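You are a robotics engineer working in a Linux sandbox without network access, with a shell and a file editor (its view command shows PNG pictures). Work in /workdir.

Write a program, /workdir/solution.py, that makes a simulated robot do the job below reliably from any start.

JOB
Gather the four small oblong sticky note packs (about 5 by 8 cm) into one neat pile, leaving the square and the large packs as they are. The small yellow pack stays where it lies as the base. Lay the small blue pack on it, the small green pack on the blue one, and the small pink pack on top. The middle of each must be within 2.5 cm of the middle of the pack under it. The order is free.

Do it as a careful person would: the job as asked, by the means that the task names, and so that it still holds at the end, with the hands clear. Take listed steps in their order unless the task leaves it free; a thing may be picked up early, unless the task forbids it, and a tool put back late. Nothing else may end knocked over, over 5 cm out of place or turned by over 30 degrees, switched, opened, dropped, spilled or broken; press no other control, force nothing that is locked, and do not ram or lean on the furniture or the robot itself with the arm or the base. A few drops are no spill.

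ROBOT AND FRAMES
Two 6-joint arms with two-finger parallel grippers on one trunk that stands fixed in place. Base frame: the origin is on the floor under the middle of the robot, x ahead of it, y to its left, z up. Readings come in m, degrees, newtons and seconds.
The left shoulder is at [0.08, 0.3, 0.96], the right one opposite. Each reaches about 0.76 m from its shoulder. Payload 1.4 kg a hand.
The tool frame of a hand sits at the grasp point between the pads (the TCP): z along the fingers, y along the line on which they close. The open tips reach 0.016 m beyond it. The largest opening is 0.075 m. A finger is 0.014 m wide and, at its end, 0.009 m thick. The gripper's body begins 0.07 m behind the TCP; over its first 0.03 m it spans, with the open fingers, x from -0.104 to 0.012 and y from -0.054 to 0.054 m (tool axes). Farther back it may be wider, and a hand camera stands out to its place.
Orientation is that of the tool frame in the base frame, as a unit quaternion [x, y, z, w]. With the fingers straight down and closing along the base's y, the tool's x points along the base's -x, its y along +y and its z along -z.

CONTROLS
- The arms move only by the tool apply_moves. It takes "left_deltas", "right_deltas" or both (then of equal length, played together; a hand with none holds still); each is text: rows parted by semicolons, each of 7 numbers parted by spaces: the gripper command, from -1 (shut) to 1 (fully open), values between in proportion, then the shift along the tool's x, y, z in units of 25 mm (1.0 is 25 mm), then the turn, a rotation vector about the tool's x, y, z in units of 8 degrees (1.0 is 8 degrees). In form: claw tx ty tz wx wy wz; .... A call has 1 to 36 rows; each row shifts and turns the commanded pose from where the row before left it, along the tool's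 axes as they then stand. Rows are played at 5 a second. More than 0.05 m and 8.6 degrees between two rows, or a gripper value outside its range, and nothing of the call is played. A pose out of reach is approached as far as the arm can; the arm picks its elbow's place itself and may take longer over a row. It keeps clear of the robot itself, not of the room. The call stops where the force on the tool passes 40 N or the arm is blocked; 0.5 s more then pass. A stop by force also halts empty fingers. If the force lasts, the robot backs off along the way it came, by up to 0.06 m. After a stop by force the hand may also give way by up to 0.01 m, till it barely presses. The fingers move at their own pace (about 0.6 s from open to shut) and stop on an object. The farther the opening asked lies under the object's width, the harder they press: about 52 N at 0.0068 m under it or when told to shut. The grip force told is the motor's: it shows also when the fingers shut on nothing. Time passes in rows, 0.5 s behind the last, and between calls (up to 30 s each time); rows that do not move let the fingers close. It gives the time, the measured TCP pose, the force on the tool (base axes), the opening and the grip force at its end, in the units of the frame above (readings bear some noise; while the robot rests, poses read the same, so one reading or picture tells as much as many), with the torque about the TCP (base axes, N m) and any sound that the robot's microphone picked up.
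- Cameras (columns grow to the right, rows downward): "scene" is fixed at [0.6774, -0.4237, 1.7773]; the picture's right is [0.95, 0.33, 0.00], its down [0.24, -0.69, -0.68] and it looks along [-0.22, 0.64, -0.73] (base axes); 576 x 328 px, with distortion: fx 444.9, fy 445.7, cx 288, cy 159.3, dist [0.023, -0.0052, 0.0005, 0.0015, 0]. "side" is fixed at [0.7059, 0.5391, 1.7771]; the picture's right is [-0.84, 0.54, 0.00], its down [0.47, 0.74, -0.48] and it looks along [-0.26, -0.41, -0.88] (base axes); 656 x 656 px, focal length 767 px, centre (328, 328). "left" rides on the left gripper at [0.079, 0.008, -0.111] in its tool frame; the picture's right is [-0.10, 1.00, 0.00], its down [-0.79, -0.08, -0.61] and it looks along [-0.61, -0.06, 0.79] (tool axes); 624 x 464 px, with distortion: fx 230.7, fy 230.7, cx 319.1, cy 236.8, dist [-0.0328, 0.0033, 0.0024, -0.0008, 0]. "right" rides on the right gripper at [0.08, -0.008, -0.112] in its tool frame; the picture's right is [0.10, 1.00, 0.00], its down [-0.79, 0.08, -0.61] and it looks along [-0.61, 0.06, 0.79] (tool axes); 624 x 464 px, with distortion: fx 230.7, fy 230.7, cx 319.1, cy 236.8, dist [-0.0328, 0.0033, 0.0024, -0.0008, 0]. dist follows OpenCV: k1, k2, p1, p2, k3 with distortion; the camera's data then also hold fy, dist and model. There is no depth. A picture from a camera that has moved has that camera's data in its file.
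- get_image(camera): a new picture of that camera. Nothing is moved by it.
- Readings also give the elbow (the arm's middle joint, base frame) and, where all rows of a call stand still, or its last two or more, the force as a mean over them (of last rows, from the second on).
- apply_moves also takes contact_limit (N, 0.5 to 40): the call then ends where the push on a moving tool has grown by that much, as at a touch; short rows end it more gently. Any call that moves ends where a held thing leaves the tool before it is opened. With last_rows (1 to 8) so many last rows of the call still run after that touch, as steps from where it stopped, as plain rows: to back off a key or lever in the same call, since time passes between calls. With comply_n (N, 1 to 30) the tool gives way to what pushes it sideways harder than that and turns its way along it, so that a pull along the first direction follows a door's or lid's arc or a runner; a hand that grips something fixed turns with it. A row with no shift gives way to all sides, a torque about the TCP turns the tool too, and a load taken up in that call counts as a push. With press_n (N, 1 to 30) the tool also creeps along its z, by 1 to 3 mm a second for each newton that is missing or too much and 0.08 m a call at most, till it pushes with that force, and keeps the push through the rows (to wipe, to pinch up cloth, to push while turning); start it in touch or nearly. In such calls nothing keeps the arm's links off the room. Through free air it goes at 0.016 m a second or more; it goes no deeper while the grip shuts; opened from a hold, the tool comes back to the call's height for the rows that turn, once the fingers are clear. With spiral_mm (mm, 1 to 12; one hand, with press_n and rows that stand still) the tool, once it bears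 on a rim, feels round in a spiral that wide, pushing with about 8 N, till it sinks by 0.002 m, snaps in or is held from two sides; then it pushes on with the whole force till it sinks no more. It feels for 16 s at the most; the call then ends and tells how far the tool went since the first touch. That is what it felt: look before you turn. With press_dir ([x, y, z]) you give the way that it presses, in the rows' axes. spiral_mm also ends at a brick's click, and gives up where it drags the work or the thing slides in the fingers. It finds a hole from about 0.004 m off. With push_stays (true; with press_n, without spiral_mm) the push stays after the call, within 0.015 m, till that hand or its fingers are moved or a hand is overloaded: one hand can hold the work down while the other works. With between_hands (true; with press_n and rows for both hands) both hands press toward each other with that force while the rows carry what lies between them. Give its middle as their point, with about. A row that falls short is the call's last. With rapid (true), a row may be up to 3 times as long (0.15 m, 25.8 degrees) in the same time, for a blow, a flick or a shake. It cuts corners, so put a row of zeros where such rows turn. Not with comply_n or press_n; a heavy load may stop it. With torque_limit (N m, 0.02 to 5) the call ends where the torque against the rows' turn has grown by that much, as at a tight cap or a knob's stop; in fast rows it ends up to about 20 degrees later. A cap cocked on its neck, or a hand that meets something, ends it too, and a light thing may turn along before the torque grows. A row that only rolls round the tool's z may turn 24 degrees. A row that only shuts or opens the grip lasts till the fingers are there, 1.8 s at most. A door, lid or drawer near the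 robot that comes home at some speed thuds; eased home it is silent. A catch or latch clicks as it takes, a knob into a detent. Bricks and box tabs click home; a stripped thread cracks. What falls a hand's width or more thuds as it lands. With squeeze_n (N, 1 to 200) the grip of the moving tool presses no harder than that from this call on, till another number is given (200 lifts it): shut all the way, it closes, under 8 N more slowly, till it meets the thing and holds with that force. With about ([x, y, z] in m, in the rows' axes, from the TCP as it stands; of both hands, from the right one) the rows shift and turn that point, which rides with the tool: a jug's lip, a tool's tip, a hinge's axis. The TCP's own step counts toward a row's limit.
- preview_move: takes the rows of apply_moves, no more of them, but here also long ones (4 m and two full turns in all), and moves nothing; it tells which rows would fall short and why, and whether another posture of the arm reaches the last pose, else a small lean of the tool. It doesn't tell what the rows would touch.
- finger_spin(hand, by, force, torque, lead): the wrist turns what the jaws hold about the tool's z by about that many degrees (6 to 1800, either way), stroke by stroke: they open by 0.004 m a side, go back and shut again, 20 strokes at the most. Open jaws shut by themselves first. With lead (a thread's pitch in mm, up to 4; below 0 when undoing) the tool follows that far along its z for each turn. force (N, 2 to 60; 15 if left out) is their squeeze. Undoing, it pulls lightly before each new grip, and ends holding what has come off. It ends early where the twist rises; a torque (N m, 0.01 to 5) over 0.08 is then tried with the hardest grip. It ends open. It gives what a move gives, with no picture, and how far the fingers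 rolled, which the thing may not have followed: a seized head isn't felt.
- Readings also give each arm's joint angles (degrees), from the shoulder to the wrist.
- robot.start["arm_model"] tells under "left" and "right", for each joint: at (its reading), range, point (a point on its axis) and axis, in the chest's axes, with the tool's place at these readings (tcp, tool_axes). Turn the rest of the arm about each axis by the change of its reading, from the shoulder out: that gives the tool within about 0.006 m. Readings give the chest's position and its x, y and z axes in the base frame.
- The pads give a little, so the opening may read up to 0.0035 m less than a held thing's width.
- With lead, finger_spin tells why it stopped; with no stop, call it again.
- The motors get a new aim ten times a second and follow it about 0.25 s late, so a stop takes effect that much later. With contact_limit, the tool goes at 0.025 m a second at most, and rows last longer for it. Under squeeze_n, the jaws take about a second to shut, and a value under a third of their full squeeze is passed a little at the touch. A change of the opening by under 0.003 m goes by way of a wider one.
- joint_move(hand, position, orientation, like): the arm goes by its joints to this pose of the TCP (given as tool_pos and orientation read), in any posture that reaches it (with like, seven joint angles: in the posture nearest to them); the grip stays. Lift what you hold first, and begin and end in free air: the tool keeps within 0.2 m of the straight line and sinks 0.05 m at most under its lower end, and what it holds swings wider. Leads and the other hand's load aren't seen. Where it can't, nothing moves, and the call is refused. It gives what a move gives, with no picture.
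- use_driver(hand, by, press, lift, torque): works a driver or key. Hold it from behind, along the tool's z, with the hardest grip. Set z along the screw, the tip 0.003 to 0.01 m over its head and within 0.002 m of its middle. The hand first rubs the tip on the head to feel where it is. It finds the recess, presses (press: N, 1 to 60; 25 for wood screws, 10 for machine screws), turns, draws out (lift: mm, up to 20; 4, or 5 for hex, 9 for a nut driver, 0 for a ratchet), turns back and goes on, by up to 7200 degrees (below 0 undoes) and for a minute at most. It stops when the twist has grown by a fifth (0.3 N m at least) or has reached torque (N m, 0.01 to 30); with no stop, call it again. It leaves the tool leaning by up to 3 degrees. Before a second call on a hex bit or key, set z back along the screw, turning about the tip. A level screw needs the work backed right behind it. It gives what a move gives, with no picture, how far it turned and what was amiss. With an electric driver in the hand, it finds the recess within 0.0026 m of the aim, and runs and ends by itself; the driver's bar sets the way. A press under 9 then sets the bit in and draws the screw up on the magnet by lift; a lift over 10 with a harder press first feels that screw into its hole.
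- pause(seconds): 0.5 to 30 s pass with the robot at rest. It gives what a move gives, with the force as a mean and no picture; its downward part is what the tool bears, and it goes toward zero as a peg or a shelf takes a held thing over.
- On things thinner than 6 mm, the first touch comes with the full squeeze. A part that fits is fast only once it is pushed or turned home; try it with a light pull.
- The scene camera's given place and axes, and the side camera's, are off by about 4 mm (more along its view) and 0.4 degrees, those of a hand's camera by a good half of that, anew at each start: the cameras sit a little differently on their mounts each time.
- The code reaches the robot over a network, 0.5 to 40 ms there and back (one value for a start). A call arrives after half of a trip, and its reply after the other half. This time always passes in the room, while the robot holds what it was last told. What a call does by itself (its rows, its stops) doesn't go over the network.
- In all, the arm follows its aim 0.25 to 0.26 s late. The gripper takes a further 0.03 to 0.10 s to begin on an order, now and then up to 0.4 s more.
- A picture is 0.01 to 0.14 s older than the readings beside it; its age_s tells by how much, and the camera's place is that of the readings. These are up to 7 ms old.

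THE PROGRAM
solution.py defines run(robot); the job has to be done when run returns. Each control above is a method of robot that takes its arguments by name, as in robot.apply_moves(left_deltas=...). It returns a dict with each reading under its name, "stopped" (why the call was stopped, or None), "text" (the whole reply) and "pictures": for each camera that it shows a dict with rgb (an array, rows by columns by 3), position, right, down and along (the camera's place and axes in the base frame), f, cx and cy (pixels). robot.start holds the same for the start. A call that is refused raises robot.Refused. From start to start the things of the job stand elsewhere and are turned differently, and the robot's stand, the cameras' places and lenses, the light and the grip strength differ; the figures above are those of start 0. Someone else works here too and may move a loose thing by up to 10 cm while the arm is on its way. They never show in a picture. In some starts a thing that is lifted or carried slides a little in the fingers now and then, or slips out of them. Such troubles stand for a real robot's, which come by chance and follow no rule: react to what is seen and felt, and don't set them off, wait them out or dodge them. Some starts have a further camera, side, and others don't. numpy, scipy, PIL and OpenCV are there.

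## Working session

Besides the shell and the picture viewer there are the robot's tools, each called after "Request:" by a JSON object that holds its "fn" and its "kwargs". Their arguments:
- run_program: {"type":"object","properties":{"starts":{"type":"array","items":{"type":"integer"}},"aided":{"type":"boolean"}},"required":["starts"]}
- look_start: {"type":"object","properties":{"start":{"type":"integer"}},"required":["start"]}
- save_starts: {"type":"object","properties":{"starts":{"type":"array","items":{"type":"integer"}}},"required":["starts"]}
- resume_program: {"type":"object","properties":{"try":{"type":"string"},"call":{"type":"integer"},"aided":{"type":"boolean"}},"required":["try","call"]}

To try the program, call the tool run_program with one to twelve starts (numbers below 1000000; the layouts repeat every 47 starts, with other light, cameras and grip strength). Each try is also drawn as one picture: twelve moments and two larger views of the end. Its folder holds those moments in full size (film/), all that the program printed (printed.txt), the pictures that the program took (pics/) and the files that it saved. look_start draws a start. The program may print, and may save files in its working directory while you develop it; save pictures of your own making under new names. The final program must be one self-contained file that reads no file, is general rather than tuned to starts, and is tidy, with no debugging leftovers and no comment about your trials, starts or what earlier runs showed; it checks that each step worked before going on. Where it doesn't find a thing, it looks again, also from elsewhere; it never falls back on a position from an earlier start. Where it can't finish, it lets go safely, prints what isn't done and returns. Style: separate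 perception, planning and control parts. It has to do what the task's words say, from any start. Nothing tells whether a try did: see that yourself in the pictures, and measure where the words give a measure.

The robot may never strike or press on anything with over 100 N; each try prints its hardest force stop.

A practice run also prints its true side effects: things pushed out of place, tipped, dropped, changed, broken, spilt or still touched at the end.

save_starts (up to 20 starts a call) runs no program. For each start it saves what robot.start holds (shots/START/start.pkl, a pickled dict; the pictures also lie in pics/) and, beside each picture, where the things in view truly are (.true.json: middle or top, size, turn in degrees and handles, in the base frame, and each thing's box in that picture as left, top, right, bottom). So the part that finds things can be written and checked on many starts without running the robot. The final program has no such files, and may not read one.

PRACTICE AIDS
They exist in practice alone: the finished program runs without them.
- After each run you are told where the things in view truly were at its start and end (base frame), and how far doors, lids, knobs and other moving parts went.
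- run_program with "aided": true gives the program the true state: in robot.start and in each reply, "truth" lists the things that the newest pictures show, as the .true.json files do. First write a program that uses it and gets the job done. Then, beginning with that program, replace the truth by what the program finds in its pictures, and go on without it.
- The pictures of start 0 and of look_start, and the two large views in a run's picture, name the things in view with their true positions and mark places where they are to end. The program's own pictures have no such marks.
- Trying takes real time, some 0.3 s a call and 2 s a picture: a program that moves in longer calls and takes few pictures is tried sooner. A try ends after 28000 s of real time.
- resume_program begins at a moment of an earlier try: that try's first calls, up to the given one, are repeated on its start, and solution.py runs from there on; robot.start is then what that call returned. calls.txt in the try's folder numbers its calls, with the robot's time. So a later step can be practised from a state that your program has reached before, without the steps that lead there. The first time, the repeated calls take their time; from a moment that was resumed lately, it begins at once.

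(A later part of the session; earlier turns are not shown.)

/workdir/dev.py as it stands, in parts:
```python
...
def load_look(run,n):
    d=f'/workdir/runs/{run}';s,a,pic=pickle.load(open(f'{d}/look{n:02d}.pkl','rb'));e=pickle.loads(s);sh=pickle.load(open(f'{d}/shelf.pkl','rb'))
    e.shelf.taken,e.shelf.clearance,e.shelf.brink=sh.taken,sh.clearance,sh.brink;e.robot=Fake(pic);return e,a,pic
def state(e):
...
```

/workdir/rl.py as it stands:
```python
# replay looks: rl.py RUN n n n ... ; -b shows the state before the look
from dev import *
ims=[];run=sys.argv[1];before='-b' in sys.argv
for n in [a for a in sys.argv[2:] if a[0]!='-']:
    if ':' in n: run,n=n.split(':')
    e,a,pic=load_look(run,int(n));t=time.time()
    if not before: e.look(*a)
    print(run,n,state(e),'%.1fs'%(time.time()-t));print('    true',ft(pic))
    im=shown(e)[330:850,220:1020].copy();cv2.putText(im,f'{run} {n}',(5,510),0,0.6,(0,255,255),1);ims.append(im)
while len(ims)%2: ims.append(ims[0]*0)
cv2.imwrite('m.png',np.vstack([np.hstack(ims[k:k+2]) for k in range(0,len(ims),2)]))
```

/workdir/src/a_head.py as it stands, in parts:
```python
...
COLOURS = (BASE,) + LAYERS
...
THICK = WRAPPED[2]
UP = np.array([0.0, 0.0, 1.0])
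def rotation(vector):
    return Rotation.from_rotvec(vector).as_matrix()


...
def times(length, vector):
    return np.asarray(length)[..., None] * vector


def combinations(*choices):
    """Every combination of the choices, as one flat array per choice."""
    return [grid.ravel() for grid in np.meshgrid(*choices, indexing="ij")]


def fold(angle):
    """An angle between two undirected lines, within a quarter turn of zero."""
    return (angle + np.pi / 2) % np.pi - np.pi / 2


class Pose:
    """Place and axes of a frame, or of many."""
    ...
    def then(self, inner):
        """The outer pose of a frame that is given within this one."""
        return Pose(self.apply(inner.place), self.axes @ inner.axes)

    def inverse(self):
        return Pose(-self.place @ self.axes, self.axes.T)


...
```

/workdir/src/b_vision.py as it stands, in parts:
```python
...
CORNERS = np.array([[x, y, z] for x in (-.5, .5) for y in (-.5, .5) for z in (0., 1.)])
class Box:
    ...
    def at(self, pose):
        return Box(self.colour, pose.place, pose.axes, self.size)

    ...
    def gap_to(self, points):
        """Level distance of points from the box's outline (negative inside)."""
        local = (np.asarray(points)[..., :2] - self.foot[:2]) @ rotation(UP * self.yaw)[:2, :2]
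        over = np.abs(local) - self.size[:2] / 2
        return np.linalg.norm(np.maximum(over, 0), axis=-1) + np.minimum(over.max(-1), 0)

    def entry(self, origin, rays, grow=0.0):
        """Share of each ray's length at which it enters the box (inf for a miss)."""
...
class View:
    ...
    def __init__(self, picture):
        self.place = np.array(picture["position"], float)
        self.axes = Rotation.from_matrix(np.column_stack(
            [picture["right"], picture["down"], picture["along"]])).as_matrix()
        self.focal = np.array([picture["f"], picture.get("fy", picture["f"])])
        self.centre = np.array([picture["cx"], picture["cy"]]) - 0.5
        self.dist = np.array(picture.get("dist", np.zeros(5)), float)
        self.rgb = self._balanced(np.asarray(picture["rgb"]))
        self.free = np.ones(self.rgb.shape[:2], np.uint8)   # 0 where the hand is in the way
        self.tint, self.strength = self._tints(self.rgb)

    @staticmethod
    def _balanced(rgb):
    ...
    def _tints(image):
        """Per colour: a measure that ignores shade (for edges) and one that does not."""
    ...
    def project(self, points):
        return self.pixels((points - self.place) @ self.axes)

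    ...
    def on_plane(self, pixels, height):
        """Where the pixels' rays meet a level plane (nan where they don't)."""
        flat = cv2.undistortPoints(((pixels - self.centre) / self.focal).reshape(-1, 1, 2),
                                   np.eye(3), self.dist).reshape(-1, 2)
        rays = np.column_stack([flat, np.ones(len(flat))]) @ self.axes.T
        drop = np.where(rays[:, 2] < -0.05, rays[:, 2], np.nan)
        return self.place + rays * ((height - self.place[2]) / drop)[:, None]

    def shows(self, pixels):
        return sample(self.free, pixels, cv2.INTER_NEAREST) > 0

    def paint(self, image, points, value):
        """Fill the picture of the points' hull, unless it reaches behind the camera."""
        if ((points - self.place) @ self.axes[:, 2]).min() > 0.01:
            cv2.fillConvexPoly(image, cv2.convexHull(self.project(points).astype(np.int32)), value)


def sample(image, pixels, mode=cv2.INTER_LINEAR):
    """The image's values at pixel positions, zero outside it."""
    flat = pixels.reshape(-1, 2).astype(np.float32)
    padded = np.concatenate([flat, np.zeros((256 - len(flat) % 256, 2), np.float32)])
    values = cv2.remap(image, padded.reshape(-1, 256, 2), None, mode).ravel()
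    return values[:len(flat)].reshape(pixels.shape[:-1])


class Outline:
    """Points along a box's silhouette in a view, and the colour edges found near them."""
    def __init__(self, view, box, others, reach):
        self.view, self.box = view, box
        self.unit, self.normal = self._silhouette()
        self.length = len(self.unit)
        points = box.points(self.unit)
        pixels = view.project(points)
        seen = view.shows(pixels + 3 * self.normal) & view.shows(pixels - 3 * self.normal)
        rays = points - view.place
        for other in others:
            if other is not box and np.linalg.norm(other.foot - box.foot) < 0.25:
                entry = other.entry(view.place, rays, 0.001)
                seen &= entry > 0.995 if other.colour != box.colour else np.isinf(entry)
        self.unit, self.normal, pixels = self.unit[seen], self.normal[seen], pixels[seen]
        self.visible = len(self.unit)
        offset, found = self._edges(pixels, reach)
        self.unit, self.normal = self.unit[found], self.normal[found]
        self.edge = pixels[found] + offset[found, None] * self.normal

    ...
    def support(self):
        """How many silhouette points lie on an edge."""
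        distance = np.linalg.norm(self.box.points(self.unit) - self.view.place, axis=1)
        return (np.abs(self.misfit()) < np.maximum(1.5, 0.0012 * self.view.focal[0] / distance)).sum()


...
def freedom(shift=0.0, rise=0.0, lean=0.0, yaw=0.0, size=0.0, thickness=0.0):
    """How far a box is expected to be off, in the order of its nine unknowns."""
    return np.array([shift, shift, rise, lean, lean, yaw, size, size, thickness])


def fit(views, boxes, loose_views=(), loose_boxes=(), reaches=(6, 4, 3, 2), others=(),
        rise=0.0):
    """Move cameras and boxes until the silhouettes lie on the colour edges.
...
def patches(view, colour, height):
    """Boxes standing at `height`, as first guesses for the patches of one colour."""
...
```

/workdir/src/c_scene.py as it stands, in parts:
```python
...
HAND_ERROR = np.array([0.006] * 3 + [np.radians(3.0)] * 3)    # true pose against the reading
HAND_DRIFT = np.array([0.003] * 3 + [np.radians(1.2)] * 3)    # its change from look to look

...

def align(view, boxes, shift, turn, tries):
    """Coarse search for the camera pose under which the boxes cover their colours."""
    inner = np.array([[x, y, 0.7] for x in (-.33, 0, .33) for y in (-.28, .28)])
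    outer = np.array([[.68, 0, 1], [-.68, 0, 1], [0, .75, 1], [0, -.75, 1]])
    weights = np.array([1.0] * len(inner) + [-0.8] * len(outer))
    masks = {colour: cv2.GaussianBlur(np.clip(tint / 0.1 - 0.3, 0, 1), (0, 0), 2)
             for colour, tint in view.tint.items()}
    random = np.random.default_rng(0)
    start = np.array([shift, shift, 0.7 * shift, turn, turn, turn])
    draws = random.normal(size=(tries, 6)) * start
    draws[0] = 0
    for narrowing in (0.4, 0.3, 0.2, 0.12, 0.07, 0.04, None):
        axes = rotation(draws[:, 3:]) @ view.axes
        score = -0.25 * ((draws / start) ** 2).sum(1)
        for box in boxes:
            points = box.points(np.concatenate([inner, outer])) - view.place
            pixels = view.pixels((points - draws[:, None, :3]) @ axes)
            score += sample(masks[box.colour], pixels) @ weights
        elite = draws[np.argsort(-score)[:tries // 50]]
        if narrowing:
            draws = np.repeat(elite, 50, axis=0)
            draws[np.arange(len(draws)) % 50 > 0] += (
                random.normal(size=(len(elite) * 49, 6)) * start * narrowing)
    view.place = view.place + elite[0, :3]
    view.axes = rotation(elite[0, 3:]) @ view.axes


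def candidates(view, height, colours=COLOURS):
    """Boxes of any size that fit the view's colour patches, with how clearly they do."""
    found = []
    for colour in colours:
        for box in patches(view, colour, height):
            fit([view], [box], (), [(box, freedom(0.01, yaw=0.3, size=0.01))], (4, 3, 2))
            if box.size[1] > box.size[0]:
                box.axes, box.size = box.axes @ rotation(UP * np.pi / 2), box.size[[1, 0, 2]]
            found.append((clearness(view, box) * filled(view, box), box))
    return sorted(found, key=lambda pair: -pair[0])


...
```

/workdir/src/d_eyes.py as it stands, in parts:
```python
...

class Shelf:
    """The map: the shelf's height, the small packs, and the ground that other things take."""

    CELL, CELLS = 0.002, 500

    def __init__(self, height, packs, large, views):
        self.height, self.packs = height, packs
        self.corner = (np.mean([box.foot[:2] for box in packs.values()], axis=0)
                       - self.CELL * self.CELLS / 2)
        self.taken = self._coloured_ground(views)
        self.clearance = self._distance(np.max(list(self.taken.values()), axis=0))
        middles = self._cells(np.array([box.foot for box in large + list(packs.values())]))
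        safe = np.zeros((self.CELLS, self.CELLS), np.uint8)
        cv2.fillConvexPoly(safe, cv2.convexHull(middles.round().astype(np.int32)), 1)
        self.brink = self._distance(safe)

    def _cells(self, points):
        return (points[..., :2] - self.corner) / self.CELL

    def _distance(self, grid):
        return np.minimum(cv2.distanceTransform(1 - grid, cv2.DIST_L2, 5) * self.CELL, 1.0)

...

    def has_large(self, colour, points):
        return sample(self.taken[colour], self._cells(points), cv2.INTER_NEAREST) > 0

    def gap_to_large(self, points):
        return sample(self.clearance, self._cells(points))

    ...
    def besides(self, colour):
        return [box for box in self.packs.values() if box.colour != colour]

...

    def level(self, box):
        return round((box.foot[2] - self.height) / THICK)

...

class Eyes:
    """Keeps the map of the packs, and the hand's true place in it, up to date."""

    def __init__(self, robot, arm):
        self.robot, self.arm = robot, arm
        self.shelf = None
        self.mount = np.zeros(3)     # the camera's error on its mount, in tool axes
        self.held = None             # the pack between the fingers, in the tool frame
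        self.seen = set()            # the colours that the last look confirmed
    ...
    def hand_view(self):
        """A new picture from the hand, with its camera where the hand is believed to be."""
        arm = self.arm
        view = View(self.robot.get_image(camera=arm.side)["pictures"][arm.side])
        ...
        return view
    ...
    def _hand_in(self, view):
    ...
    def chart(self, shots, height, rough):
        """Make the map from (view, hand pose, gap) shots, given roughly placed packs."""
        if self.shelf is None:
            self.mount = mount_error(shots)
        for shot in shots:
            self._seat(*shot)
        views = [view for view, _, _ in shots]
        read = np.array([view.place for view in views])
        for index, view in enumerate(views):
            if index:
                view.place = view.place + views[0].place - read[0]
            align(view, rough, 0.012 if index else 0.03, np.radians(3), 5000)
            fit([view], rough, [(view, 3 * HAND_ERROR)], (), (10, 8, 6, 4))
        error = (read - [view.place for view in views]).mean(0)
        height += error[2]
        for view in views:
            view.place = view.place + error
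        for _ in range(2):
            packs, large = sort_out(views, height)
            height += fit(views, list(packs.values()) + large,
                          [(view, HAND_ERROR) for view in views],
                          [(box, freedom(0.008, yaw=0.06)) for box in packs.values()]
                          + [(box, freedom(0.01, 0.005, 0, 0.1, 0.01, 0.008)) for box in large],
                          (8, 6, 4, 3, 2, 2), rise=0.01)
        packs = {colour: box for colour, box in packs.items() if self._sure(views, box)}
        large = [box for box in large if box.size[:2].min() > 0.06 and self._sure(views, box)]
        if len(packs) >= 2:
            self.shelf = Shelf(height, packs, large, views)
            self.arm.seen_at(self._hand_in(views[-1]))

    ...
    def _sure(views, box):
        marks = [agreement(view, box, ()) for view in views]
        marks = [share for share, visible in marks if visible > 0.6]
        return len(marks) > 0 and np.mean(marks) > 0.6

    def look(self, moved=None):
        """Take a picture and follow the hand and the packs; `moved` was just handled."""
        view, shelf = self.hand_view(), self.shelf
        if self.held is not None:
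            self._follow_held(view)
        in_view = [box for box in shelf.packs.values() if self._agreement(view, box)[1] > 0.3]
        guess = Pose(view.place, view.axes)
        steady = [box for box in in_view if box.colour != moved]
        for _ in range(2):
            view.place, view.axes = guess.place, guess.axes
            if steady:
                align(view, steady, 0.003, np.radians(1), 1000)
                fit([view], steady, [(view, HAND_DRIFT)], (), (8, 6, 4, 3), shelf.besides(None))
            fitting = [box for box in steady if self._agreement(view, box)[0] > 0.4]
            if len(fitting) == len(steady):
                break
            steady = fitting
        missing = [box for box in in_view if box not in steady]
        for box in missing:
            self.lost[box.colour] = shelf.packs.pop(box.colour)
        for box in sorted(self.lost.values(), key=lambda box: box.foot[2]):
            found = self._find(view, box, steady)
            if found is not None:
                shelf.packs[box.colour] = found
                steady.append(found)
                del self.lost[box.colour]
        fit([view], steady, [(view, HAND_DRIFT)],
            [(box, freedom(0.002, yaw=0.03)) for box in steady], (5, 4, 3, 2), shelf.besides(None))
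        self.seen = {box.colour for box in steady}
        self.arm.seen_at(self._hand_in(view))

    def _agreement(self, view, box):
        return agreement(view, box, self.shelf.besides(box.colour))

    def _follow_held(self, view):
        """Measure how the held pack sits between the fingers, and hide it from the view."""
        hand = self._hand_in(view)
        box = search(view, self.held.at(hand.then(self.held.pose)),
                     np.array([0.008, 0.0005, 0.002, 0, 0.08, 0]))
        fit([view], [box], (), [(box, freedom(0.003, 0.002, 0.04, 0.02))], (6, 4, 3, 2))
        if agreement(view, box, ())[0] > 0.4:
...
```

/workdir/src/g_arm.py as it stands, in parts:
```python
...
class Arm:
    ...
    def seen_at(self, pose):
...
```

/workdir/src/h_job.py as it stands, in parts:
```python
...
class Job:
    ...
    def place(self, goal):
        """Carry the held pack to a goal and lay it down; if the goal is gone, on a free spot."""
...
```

```bash
cd /workdir && mkdir -p old/src2 && cp src/*.py old/src2/ && python - <<'E'
import re
s=open('src/b_vision.py').read()
s=s.replace("""        self.tint, self.strength = self._tints(self.rgb)
""","""        self.tint, self.strength = self._tints(self.rgb)
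        self.backdrop = dict.fromkeys(COLOURS, 0 * self.free)   # 1 where a large pack should show
""")
s=s.replace("""        seen = view.shows(pixels + 3 * self.normal) & view.shows(pixels - 3 * self.normal)
""","""        beyond = pixels + 3 * self.normal
        seen = (view.shows(beyond) & view.shows(pixels - 3 * self.normal)
                & (sample(view.backdrop[box.colour], beyond, cv2.INTER_NEAREST) == 0))
""")
s=s.replace("""    def paint(self, image, points, value):""","""    def evidence(self, colour, covers=()):
        \"\"\"Positive where the colour shows, negative where it doesn't, zero where it can't tell.\"\"\"
        image = (np.clip(self.tint[colour] / 0.1 - 0.3, 0, 1) - 0.4) * self.free
        image = np.where(self.backdrop[colour] > 0, np.minimum(image, 0), image)
        for cover in covers:
            self.paint(image, cover.points(CORNERS), 0)
        return cv2.GaussianBlur(image, (0, 0), 1.2)

    def paint(self, image, points, value):""")
s+='''

def agreement(view, box, others=()):
    """Share of a box's visible silhouette that lies on edges, and the share that is visible."""
    outline = Outline(view, box, others, 4)
    return outline.support() / max(outline.visible, 1), outline.visible / max(outline.length, 1)


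# Probe points, in units of a pack's size: within it, and on two rings around it.
INNER = np.array([[x, y, z] for x in (-.47, -.3, -.1, .1, .3, .47) for y in (-.455, -.2, .2, .455)
                  for z in (.15, .85)])
OUTER = np.array([[x, y, z] for z in (0, 1) for end, side in ((.533, .55), (.62, .68))
                  for x, y in [(x, y) for x in (-.4, -.13, .13, .4) for y in (-side, side)]
                  + [(x, y) for x in (-end, end) for y in (-.33, 0, .33)]])
PROBES = np.concatenate([INNER, OUTER])


def coverage(evidence, pixels, exposed=True):
    """For many pictures of the probes: how well the colour fills the box and ends with it."""
    values = sample(evidence, pixels)
    beyond = values[:, len(INNER):].reshape(len(values), 2, -1).min(1)
    return (values[:, :len(INNER)] * exposed).sum(1) - beyond.sum(1)


def exposed(view, box, others):
    """Which of a box's inner probes the view shows."""
    points = box.points(INNER)
    seen = view.shows(view.project(points))
    for other in others:
        seen &= other.entry(view.place, points - view.place, 0.001) > 1
    return seen


def evolve(score, spread, tries, seeds=()):
    """The best of some unknowns around zero, by a random search that narrows."""
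    random = np.random.default_rng(0)
    draws = random.normal(size=(tries, len(spread))) * spread
    draws[:len(seeds) + 1] = [0 * spread, *seeds]
    for narrowing in (0.4, 0.28, 0.18, 0.11, 0.06, 0.03):
        draws = np.repeat(draws[np.argsort(-score(draws))[:tries // 40]], 40, axis=0)
        fresh = np.arange(len(draws)) % 40 > 0
        draws[fresh] += random.normal(size=draws[fresh].shape) * spread * narrowing
    return draws[score(draws).argmax()]


def align(view, boxes, spread, tries, others=()):
    """Coarse search for the camera pose under which the boxes cover their colours."""
    evidence = {colour: view.evidence(colour) for colour in {box.colour for box in boxes}}
    shown = [exposed(view, box, [other for other in others if other is not box]) for box in boxes]

    def score(draws):
        axes = rotation(draws[:, 3:]) @ view.axes
        total = -0.4 * ((draws / spread) ** 2).sum(1)
        for box, seen in zip(boxes, shown):
            local = (box.points(PROBES) - view.place - draws[:, None, :3]) @ axes
            total += coverage(evidence[box.colour], view.pixels(local), seen)
        return total

    best = evolve(score, spread, tries)
    view.place, view.axes = view.place + best[:3], rotation(best[3:]) @ view.axes


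def search(view, box, poses, spread, covers=(), seeds=(), tries=1200):
    """The box where it best covers its colour; `poses` turns rows of unknowns into poses."""
    evidence = view.evidence(box.colour, covers)

    def score(draws):
        pose = poses(draws)
        points = pose.place[:, None] + PROBES * box.size @ pose.axes.transpose(0, 2, 1)
        return (coverage(evidence, view.project(points))
                - 0.6 * np.linalg.norm(draws / spread, axis=1))

    pose = poses(evolve(score, spread, tries, seeds)[None])
    return box.at(Pose(pose.place[0], pose.axes[0]))
'''
open('src/b_vision.py','w').write(s)
s=open('src/c_scene.py').read()
a=s.index('def align(');b=s.index('def candidates(')
s=s[:a]+s[b:]
s=s.replace("HAND_DRIFT = np.array([0.003] * 3 + [np.radians(1.2)] * 3)","HAND_DRIFT = np.array([0.004] * 3 + [np.radians(1.5)] * 3)")
open('src/c_scene.py','w').write(s.rstrip()+'\n')

s=open('src/d_eyes.py').read()
s='\n\n'+s[s.index('class Shelf:'):]
s=s.replace("""        self.clearance = self._distance(np.max(list(self.taken.values()), axis=0))
""","""        taken = np.max(list(self.taken.values()), axis=0)
        self.clearance = self._distance(taken) - self._distance(1 - taken)
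""")
a=s.index('    def has_large(');b=s.index('    def gap_to_large(')
s=s[:a]+'''    def backdrop(self, view):
        """Per colour: the pixels of a view at which large packs should show."""
        rows, columns = view.free.shape
        pixels = np.stack(np.meshgrid(np.arange(1.5, columns, 4), np.arange(1.5, rows, 4)), -1)
        cells = np.nan_to_num([self._cells(view.on_plane(pixels, self.height + rise))
                               for rise in (0, 0.007, 0.014)], nan=-1).clip(-1, self.CELLS)
        return {colour: cv2.resize(cv2.dilate(
            sample(grid, cells, cv2.INTER_NEAREST).max(0).reshape(pixels.shape[:2]),
            np.ones((3, 3), np.uint8)), (columns, rows)) for colour, grid in self.taken.items()}

'''+s[b:]
a=s.index('    def level(self');b=s.index('class Eyes')
s=s[:a]+'''    def resting(self, places, yaws, supports, large):
        """The poses in which packs come to lie at level places; large packs are `large` high."""
        sole = np.array([[x, y, 0] for x in np.linspace(-0.034, 0.034, 7)
                         for y in np.linspace(-0.021, 0.021, 5)])
        turns = rotation(times(yaws, UP))
        points = places[:, None] + sole @ turns.transpose(0, 2, 1)
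        ground = self.height + (self.gap_to_large(points) < 0) * large[:, None]
        for box in supports:
            top = box.foot[2] + THICK - (points - box.foot)[..., :2] @ box.axes[:2, 2]
            ground = np.where(box.gap_to(points) < 0, np.maximum(ground, top), ground)
        steps = [0, -.07, .07, -.14, .14, -.21, .21, -.3, .3, -.42, .42]
        slopes = np.column_stack(combinations(steps, steps))
        heights = np.repeat(ground[:, :1], len(slopes), axis=1)
        uneven = np.ptp(ground, axis=1) > 0
        heights[uneven] = (ground[uneven, None] - slopes @ sole[:, :2].T).max(2)
        best = (heights + 0.001 * np.abs(slopes).sum(1)).argmin(1)
        lean = rotation(np.arctan(slopes[best]) @ [[0, -1, 0], [1, 0, 0]])
        return Pose(np.column_stack([places[:, :2], heights[np.arange(len(best)), best]]),
                    turns @ lean)


'''+s[b:]
s=s.replace("align(view, rough, 0.012 if index else 0.03, np.radians(3), 5000)","align(view, rough, HAND_ERROR * np.repeat([2 if index else 5, 1], 3), 4000)")
s=s.replace("marks = [agreement(view, box, ()) for view in views]","marks = [agreement(view, box) for view in views]")
s=s[:s.index('    def look(self')]+'''    def look(self, moved=None):
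        """Take a picture and follow the hand and the packs; `moved` was just handled."""
        view, shelf = self.hand_view(), self.shelf
        view.backdrop = shelf.backdrop(view)
        if self.held is not None:
            self._follow_held(view)
        believed = Pose(view.place, view.axes)
        steady = self._locate(view, believed, moved)
        if moved:
            self.lose(moved)
        found = []
        for last in sorted(self.lost.values(), key=lambda box: box.foot[2]):
            found += self._find(view, last, steady)
        if found:
            steady = self._locate(view, believed, *[box.colour for box in found])
        for box in sorted(shelf.besides(None), key=lambda box: -box.foot[2]):
            if box not in steady + found and self._agreement(view, box)[1] > 0.3:
                again = self._find(view, box, steady)
                found += again
                if not again and self._absent(view, box):
                    self.lose(box.colour)
        fit([view], steady + found, [(view, HAND_DRIFT)],
            [(box, freedom(0.002, yaw=0.03)) for box in steady]
            + [(box, self._looseness(box)) for box in found], (8, 5, 4, 3, 2), shelf.besides(None))
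        self.seen = {box.colour for box in steady + found if self._agreement(view, box)[0] > 0.4}
        self.arm.seen_at(self._hand_in(view))

    def lose(self, colour):
        if colour in self.shelf.packs:
            self.lost[colour] = self.shelf.packs.pop(colour)

    def _agreement(self, view, box):
        return agreement(view, box, self.shelf.besides(box.colour))

    def _absent(self, view, box):
        """Whether a pack's colour is missing where the view should show it."""
        points = box.points(INNER)[exposed(view, box, self.shelf.besides(box.colour))]
        return len(points) >= 8 and sample(view.evidence(box.colour),
                                           view.project(points)).mean() < -0.05

    def _locate(self, view, believed, *unsure):
        """Place the camera by the packs that lie where they did; returns those packs."""
        packs = self.shelf.besides(None)
        view.place, view.axes = believed.place, believed.axes
        steady = [box for box in packs
                  if box.colour not in unsure and self._agreement(view, box)[1] > 0.25]
        while steady:
            align(view, steady, HAND_DRIFT, 800, packs)
            fit([view], steady, [(view, HAND_DRIFT)], (), (8, 6, 4, 3), packs)
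            shares = [self._agreement(view, box)[0] for box in steady]
            if min(shares) > 0.45:
                break
            del steady[np.argmin(shares)]
            view.place, view.axes = believed.place, believed.axes
        view.backdrop = self.shelf.backdrop(view)
        return steady

    def _follow_held(self, view):
        """Measure how the held pack sits between the fingers, and hide it from the view."""
        hand, close = self._hand_in(view), copy.copy(view)
        close.free = np.ones_like(view.free)
        last = hand.then(self.held.pose)

        def slipped(draws):
            along, up, pitch = draws.T
            return last.then(Pose(np.column_stack([along, 0 * up, up]),
                                  rotation(times(pitch, np.array([0, 1, 0])))))

        box = search(close, self.held, slipped, np.array([0.008, 0.003, 0.1]), tries=800)
        fit([close], [box], (), [(box, freedom(0.003, 0.002, 0.04, 0.02))], (8, 6, 4, 3, 2))
        if agreement(close, box)[0] > 0.4:
            self.held = box.at(hand.inverse().then(box.pose))
        view.paint(view.free, box.points(CORNERS * [1.06, 1.08, 1.3] - 0.15 * UP), 0)

    def _find(self, view, last, steady):
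        """Look for a pack near where it last was, and enter it in the map; returns [] or [it]."""
        shelf, colour = self.shelf, last.colour
        others = shelf.besides(colour)
        covers = [other for other in others if other.foot[2] > last.foot[2] + THICK / 2]
        supports = [other for other in others if other not in covers]

        def lying(draws):
            return shelf.resting(last.foot + draws[:, :3] * [1, 1, 0], last.yaw + draws[:, 2],
                                 supports, np.where(draws[:, 3] > 0.5, 2 * THICK, THICK))

        seeds = [[*(box.foot - last.foot)[:2], fold(box.yaw - last.yaw), 0]
                 for box in patches(view, colour, shelf.height)
                 if np.hypot(*(box.foot - last.foot)[:2]) < STRAYING]
        box = search(view, last, lying, np.array([0.035, 0.035, 0.6, 1]), covers, seeds)
        view = copy.copy(view)
        fit([view], [box] + steady, [(view, HAND_DRIFT)], [(box, self._looseness(box))],
            (8, 6, 4, 3, 2), others)
        share, visible = self._agreement(view, box)
        moved = np.hypot(*(box.foot - last.foot)[:2])
        if share < 0.6 or visible < (0.3 if moved < 0.025 else 0.5) or moved > STRAYING:
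            return []
        shelf.packs[colour] = box
        self.lost.pop(colour, None)
        return [box]

    @staticmethod
    def _looseness(box):
        return freedom(0.015, 0.003, 0.06, 0.2) if box.lean > 0.03 else freedom(0.015, yaw=0.2)
'''
s=s.replace('''class Eyes:''','''STRAYING = 0.14      # a pack is sought this far around the place where it was last seen


class Eyes:''')
open('src/d_eyes.py','w').write(s)
s=open('dev.py').read()
s=s.replace("e.shelf.taken,e.shelf.clearance,e.shelf.brink=sh.taken,sh.clearance,sh.brink;","tk=np.max(list(sh.taken.values()),axis=0);e.shelf.taken,e.shelf.clearance,e.shelf.brink=sh.taken,sh._distance(tk)-sh._distance(1-tk),sh.brink;")
open('dev.py','w').write(s)
E
python rl.py 010_start1 4 5 7 8 13 14 012_start1:7 9
```

```text
010_start1 4 tip [619. 168.  60.] y[683 336 0 y72 l0]? g[576 -13 0 y1 l0] p[596 334 0 y-90 l0]? b[623 172 0 y-70 l0] 0.7s
    true b[622 175 0 y-70 l0] y[687 336 0 y72 l0] g[579 -10 0 y1 l0] p[594 335 0 y-90 l0]
010_start1 5 tip [628. 173.  32.] y[683 336 0 y72 l0]? g[576 -13 0 y1 l0] p[596 334 0 y-90 l0]? b[622 172 0 y-70 l0] 0.6s
    true b[622 175 0 y-70 l0] y[687 336 0 y72 l0] g[579 -10 0 y1 l0] p[594 335 0 y-90 l0]
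010_start1 7 tip [678. 334.  31.] y[684 337 0 y72 l0] g[576 -13 0 y1 l0]? p[596 333 0 y-90 l0] held b[683 337 31 y32 l1] 0.8s
    true b[681 336 31 y32 l1] y[687 336 0 y72 l0] g[579 -10 0 y1 l0] p[594 335 0 y-90 l0]
010_start1 8 tip [669. 329.  26.] y[684 337 0 y72 l0] g[576 -13 0 y1 l0]? p[596 333 0 y-90 l0] held b[678 333 24 y29 l1] 0.6s
    true b[674 331 25 y30 l2] y[687 336 0 y72 l0] g[579 -10 0 y1 l0] p[594 335 0 y-90 l0]
010_start1 13 tip [667. 327.  32.] y[685 336 0 y74 l0] p[597 335 0 y-89 l0] b[676 330 10 y31 l0] held g[670 327 31 y24 l4] 0.8s
    true b[676 331 10 y31 l0] y[688 336 0 y72 l0] g[669 329 32 y24 l2] p[594 335 0 y-90 l0]
010_start1 14 tip [621. 327.  60.] y[685 337 0 y73 l0] p[596 333 0 y-89 l0] b[676 330 10 y31 l0]? g[665 323 20 y24 l0] 2.5s
    true b[676 331 10 y31 l0] y[688 336 0 y72 l0] g[669 327 20 y23 l0] p[594 335 0 y-90 l0]
012_start1 7 tip [676. 335.  36.] y[682 340 -0 y73 l0] g[576 -10 -0 y1 l0]? p[594 336 -0 y-90 l0] held b[678 336 36 y28 l1] 0.5s
    true b[679 332 37 y27 l1] y[687 336 0 y72 l0] g[579 -10 0 y1 l0] p[594 335 0 y-90 l0]
012_start1 9 tip [672. 341.  24.] y[682 340 -0 y72 l0] g[576 -10 -0 y1 l0]? p[593 336 -0 y-89 l0] held b[675 342 24 y31 l1] 0.7s
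    true b[676 339 25 y29 l2] y[687 336 0 y72 l0] g[579 -10 0 y1 l0] p[594 335 0 y-90 l0]
```

View /workdir/m.png

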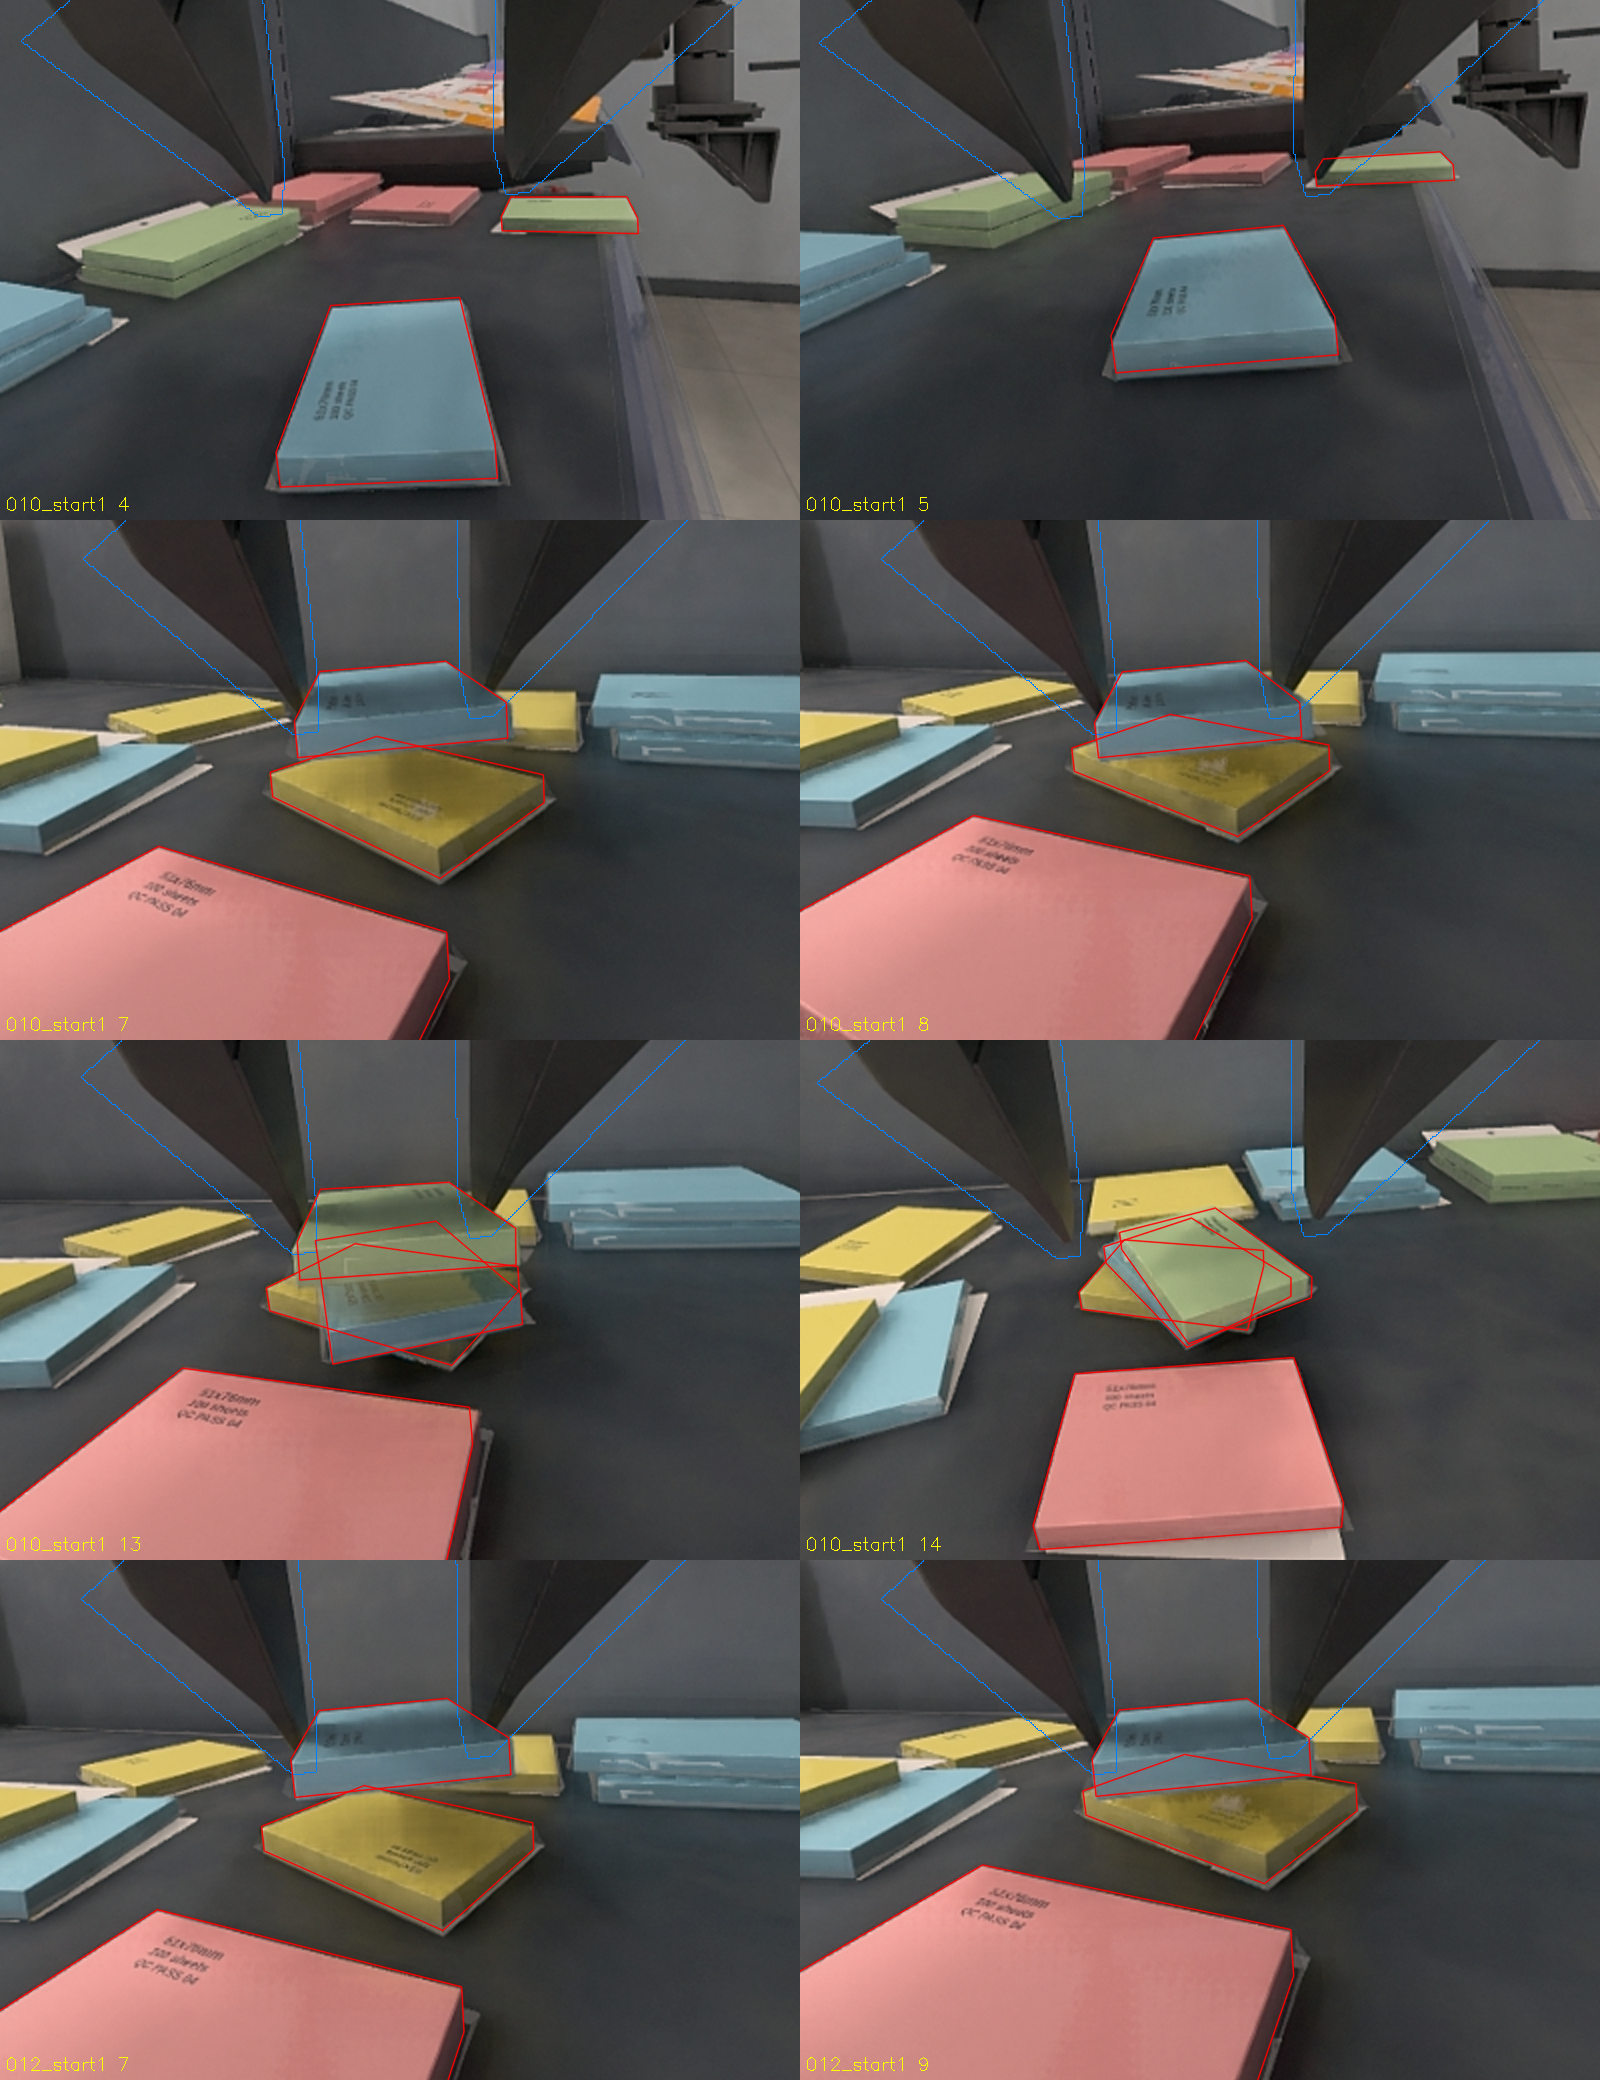

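```bash
cd /workdir && python rl.py 010_start0 3 4 5 6 7 8 && python -c "
import cv2;im=cv2.imread('m.png');cv2.imwrite('m.png',cv2.resize(im,None,fx=0.75,fy=0.75,interpolation=cv2.INTER_AREA))"; grep -n -E "STOPPED|==" runs/010_start0/dbg.txt | head -12 | cut -c1-200
```

```text
010_start0 3 tip [648. 383.  58.] y[648 385 0 y-82 l0] g[548 111 0 y-79 l0] p[548 388 0 y90 l0] held b[666 369 57 y-35 l1] 1.2s
    true b[647 379 57 y-35 l2] y[642 382 0 y-82 l0] g[546 113 0 y-79 l0] p[544 385 0 y-90 l0]
010_start0 4 tip [652. 384.  26.] y[650 386 0 y-81 l0] g[548 111 0 y-80 l0]? p[548 387 0 y89 l0] held b[657 389 24 y39 l4] 0.9s
    true b[655 391 21 y41 l3] y[642 382 0 y-82 l0] g[546 113 0 y-79 l0] p[544 385 0 y-90 l0]
010_start0 5 tip [634. 371.  19.] y[649 385 0 y-82 l0]? g[548 111 0 y-80 l0]? p[549 388 0 y90 l0] held b[650 387 14 y54 l3] 1.6s
    true b[633 372 19 y53 l2] y[642 382 0 y-82 l0] g[546 113 0 y-79 l0] p[544 385 0 y-90 l0]
010_start0 6 tip [538. 625.  74.] g[548 111 0 y-80 l0]? y[556 652 -3 y-77 l6] p[547 389 0 y89 l0]? held b[544 640 69 y79 l2] 0.6s
    true b[546 615 51 y74 l4] y[642 382 0 y-82 l0] g[546 113 0 y-79 l0] p[544 385 0 y-90 l0]
010_start0 7 tip [577. 434.  72.] g[548 111 0 y-80 l0]? p[547 389 0 y89 l0] b[594 445 5 y18 l9] LOST ['yellow'] 2.5s
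    true b[591 441 7 y18 l10] y[642 382 0 y-82 l0] g[546 113 0 y-79 l0] p[544 385 0 y-90 l0]
010_start0 8 tip [570. 435.  35.] g[548 111 0 y-80 l0]? p[547 389 0 y89 l0] y[646 386 0 y-82 l0] b[590 445 8 y17 l10] 0.9s
    true b[591 441 7 y18 l10] y[642 382 0 y-82 l0] g[546 113 0 y-79 l0] p[544 385 0 y-90 l0]
2:== survey
5:== pick b[531 247 0 y-0 l0] (531 247 1.5 h-2 t48) 0.0750
14:== place .
25:    STOPPED stopped in row 11 (left hand): the held thing left the tool; the commanded pose is now the measured one (592 435 40.2 h14 t44) 0.0 [-1.7, 0.1, -0.8]
26:== inspect b[622 439 31 y15 l2]
30:== pick b[591 445 8 y17 l10] (568 438 13.2 h37 t44) 0.0750
33:== seek
39:== push b[595 444 1 y15 l5]
46:== seek
50:== push b[599 448 -2 y14 l5]
57:== seek
61:== push b[596 447 -0 y15 l5]
```

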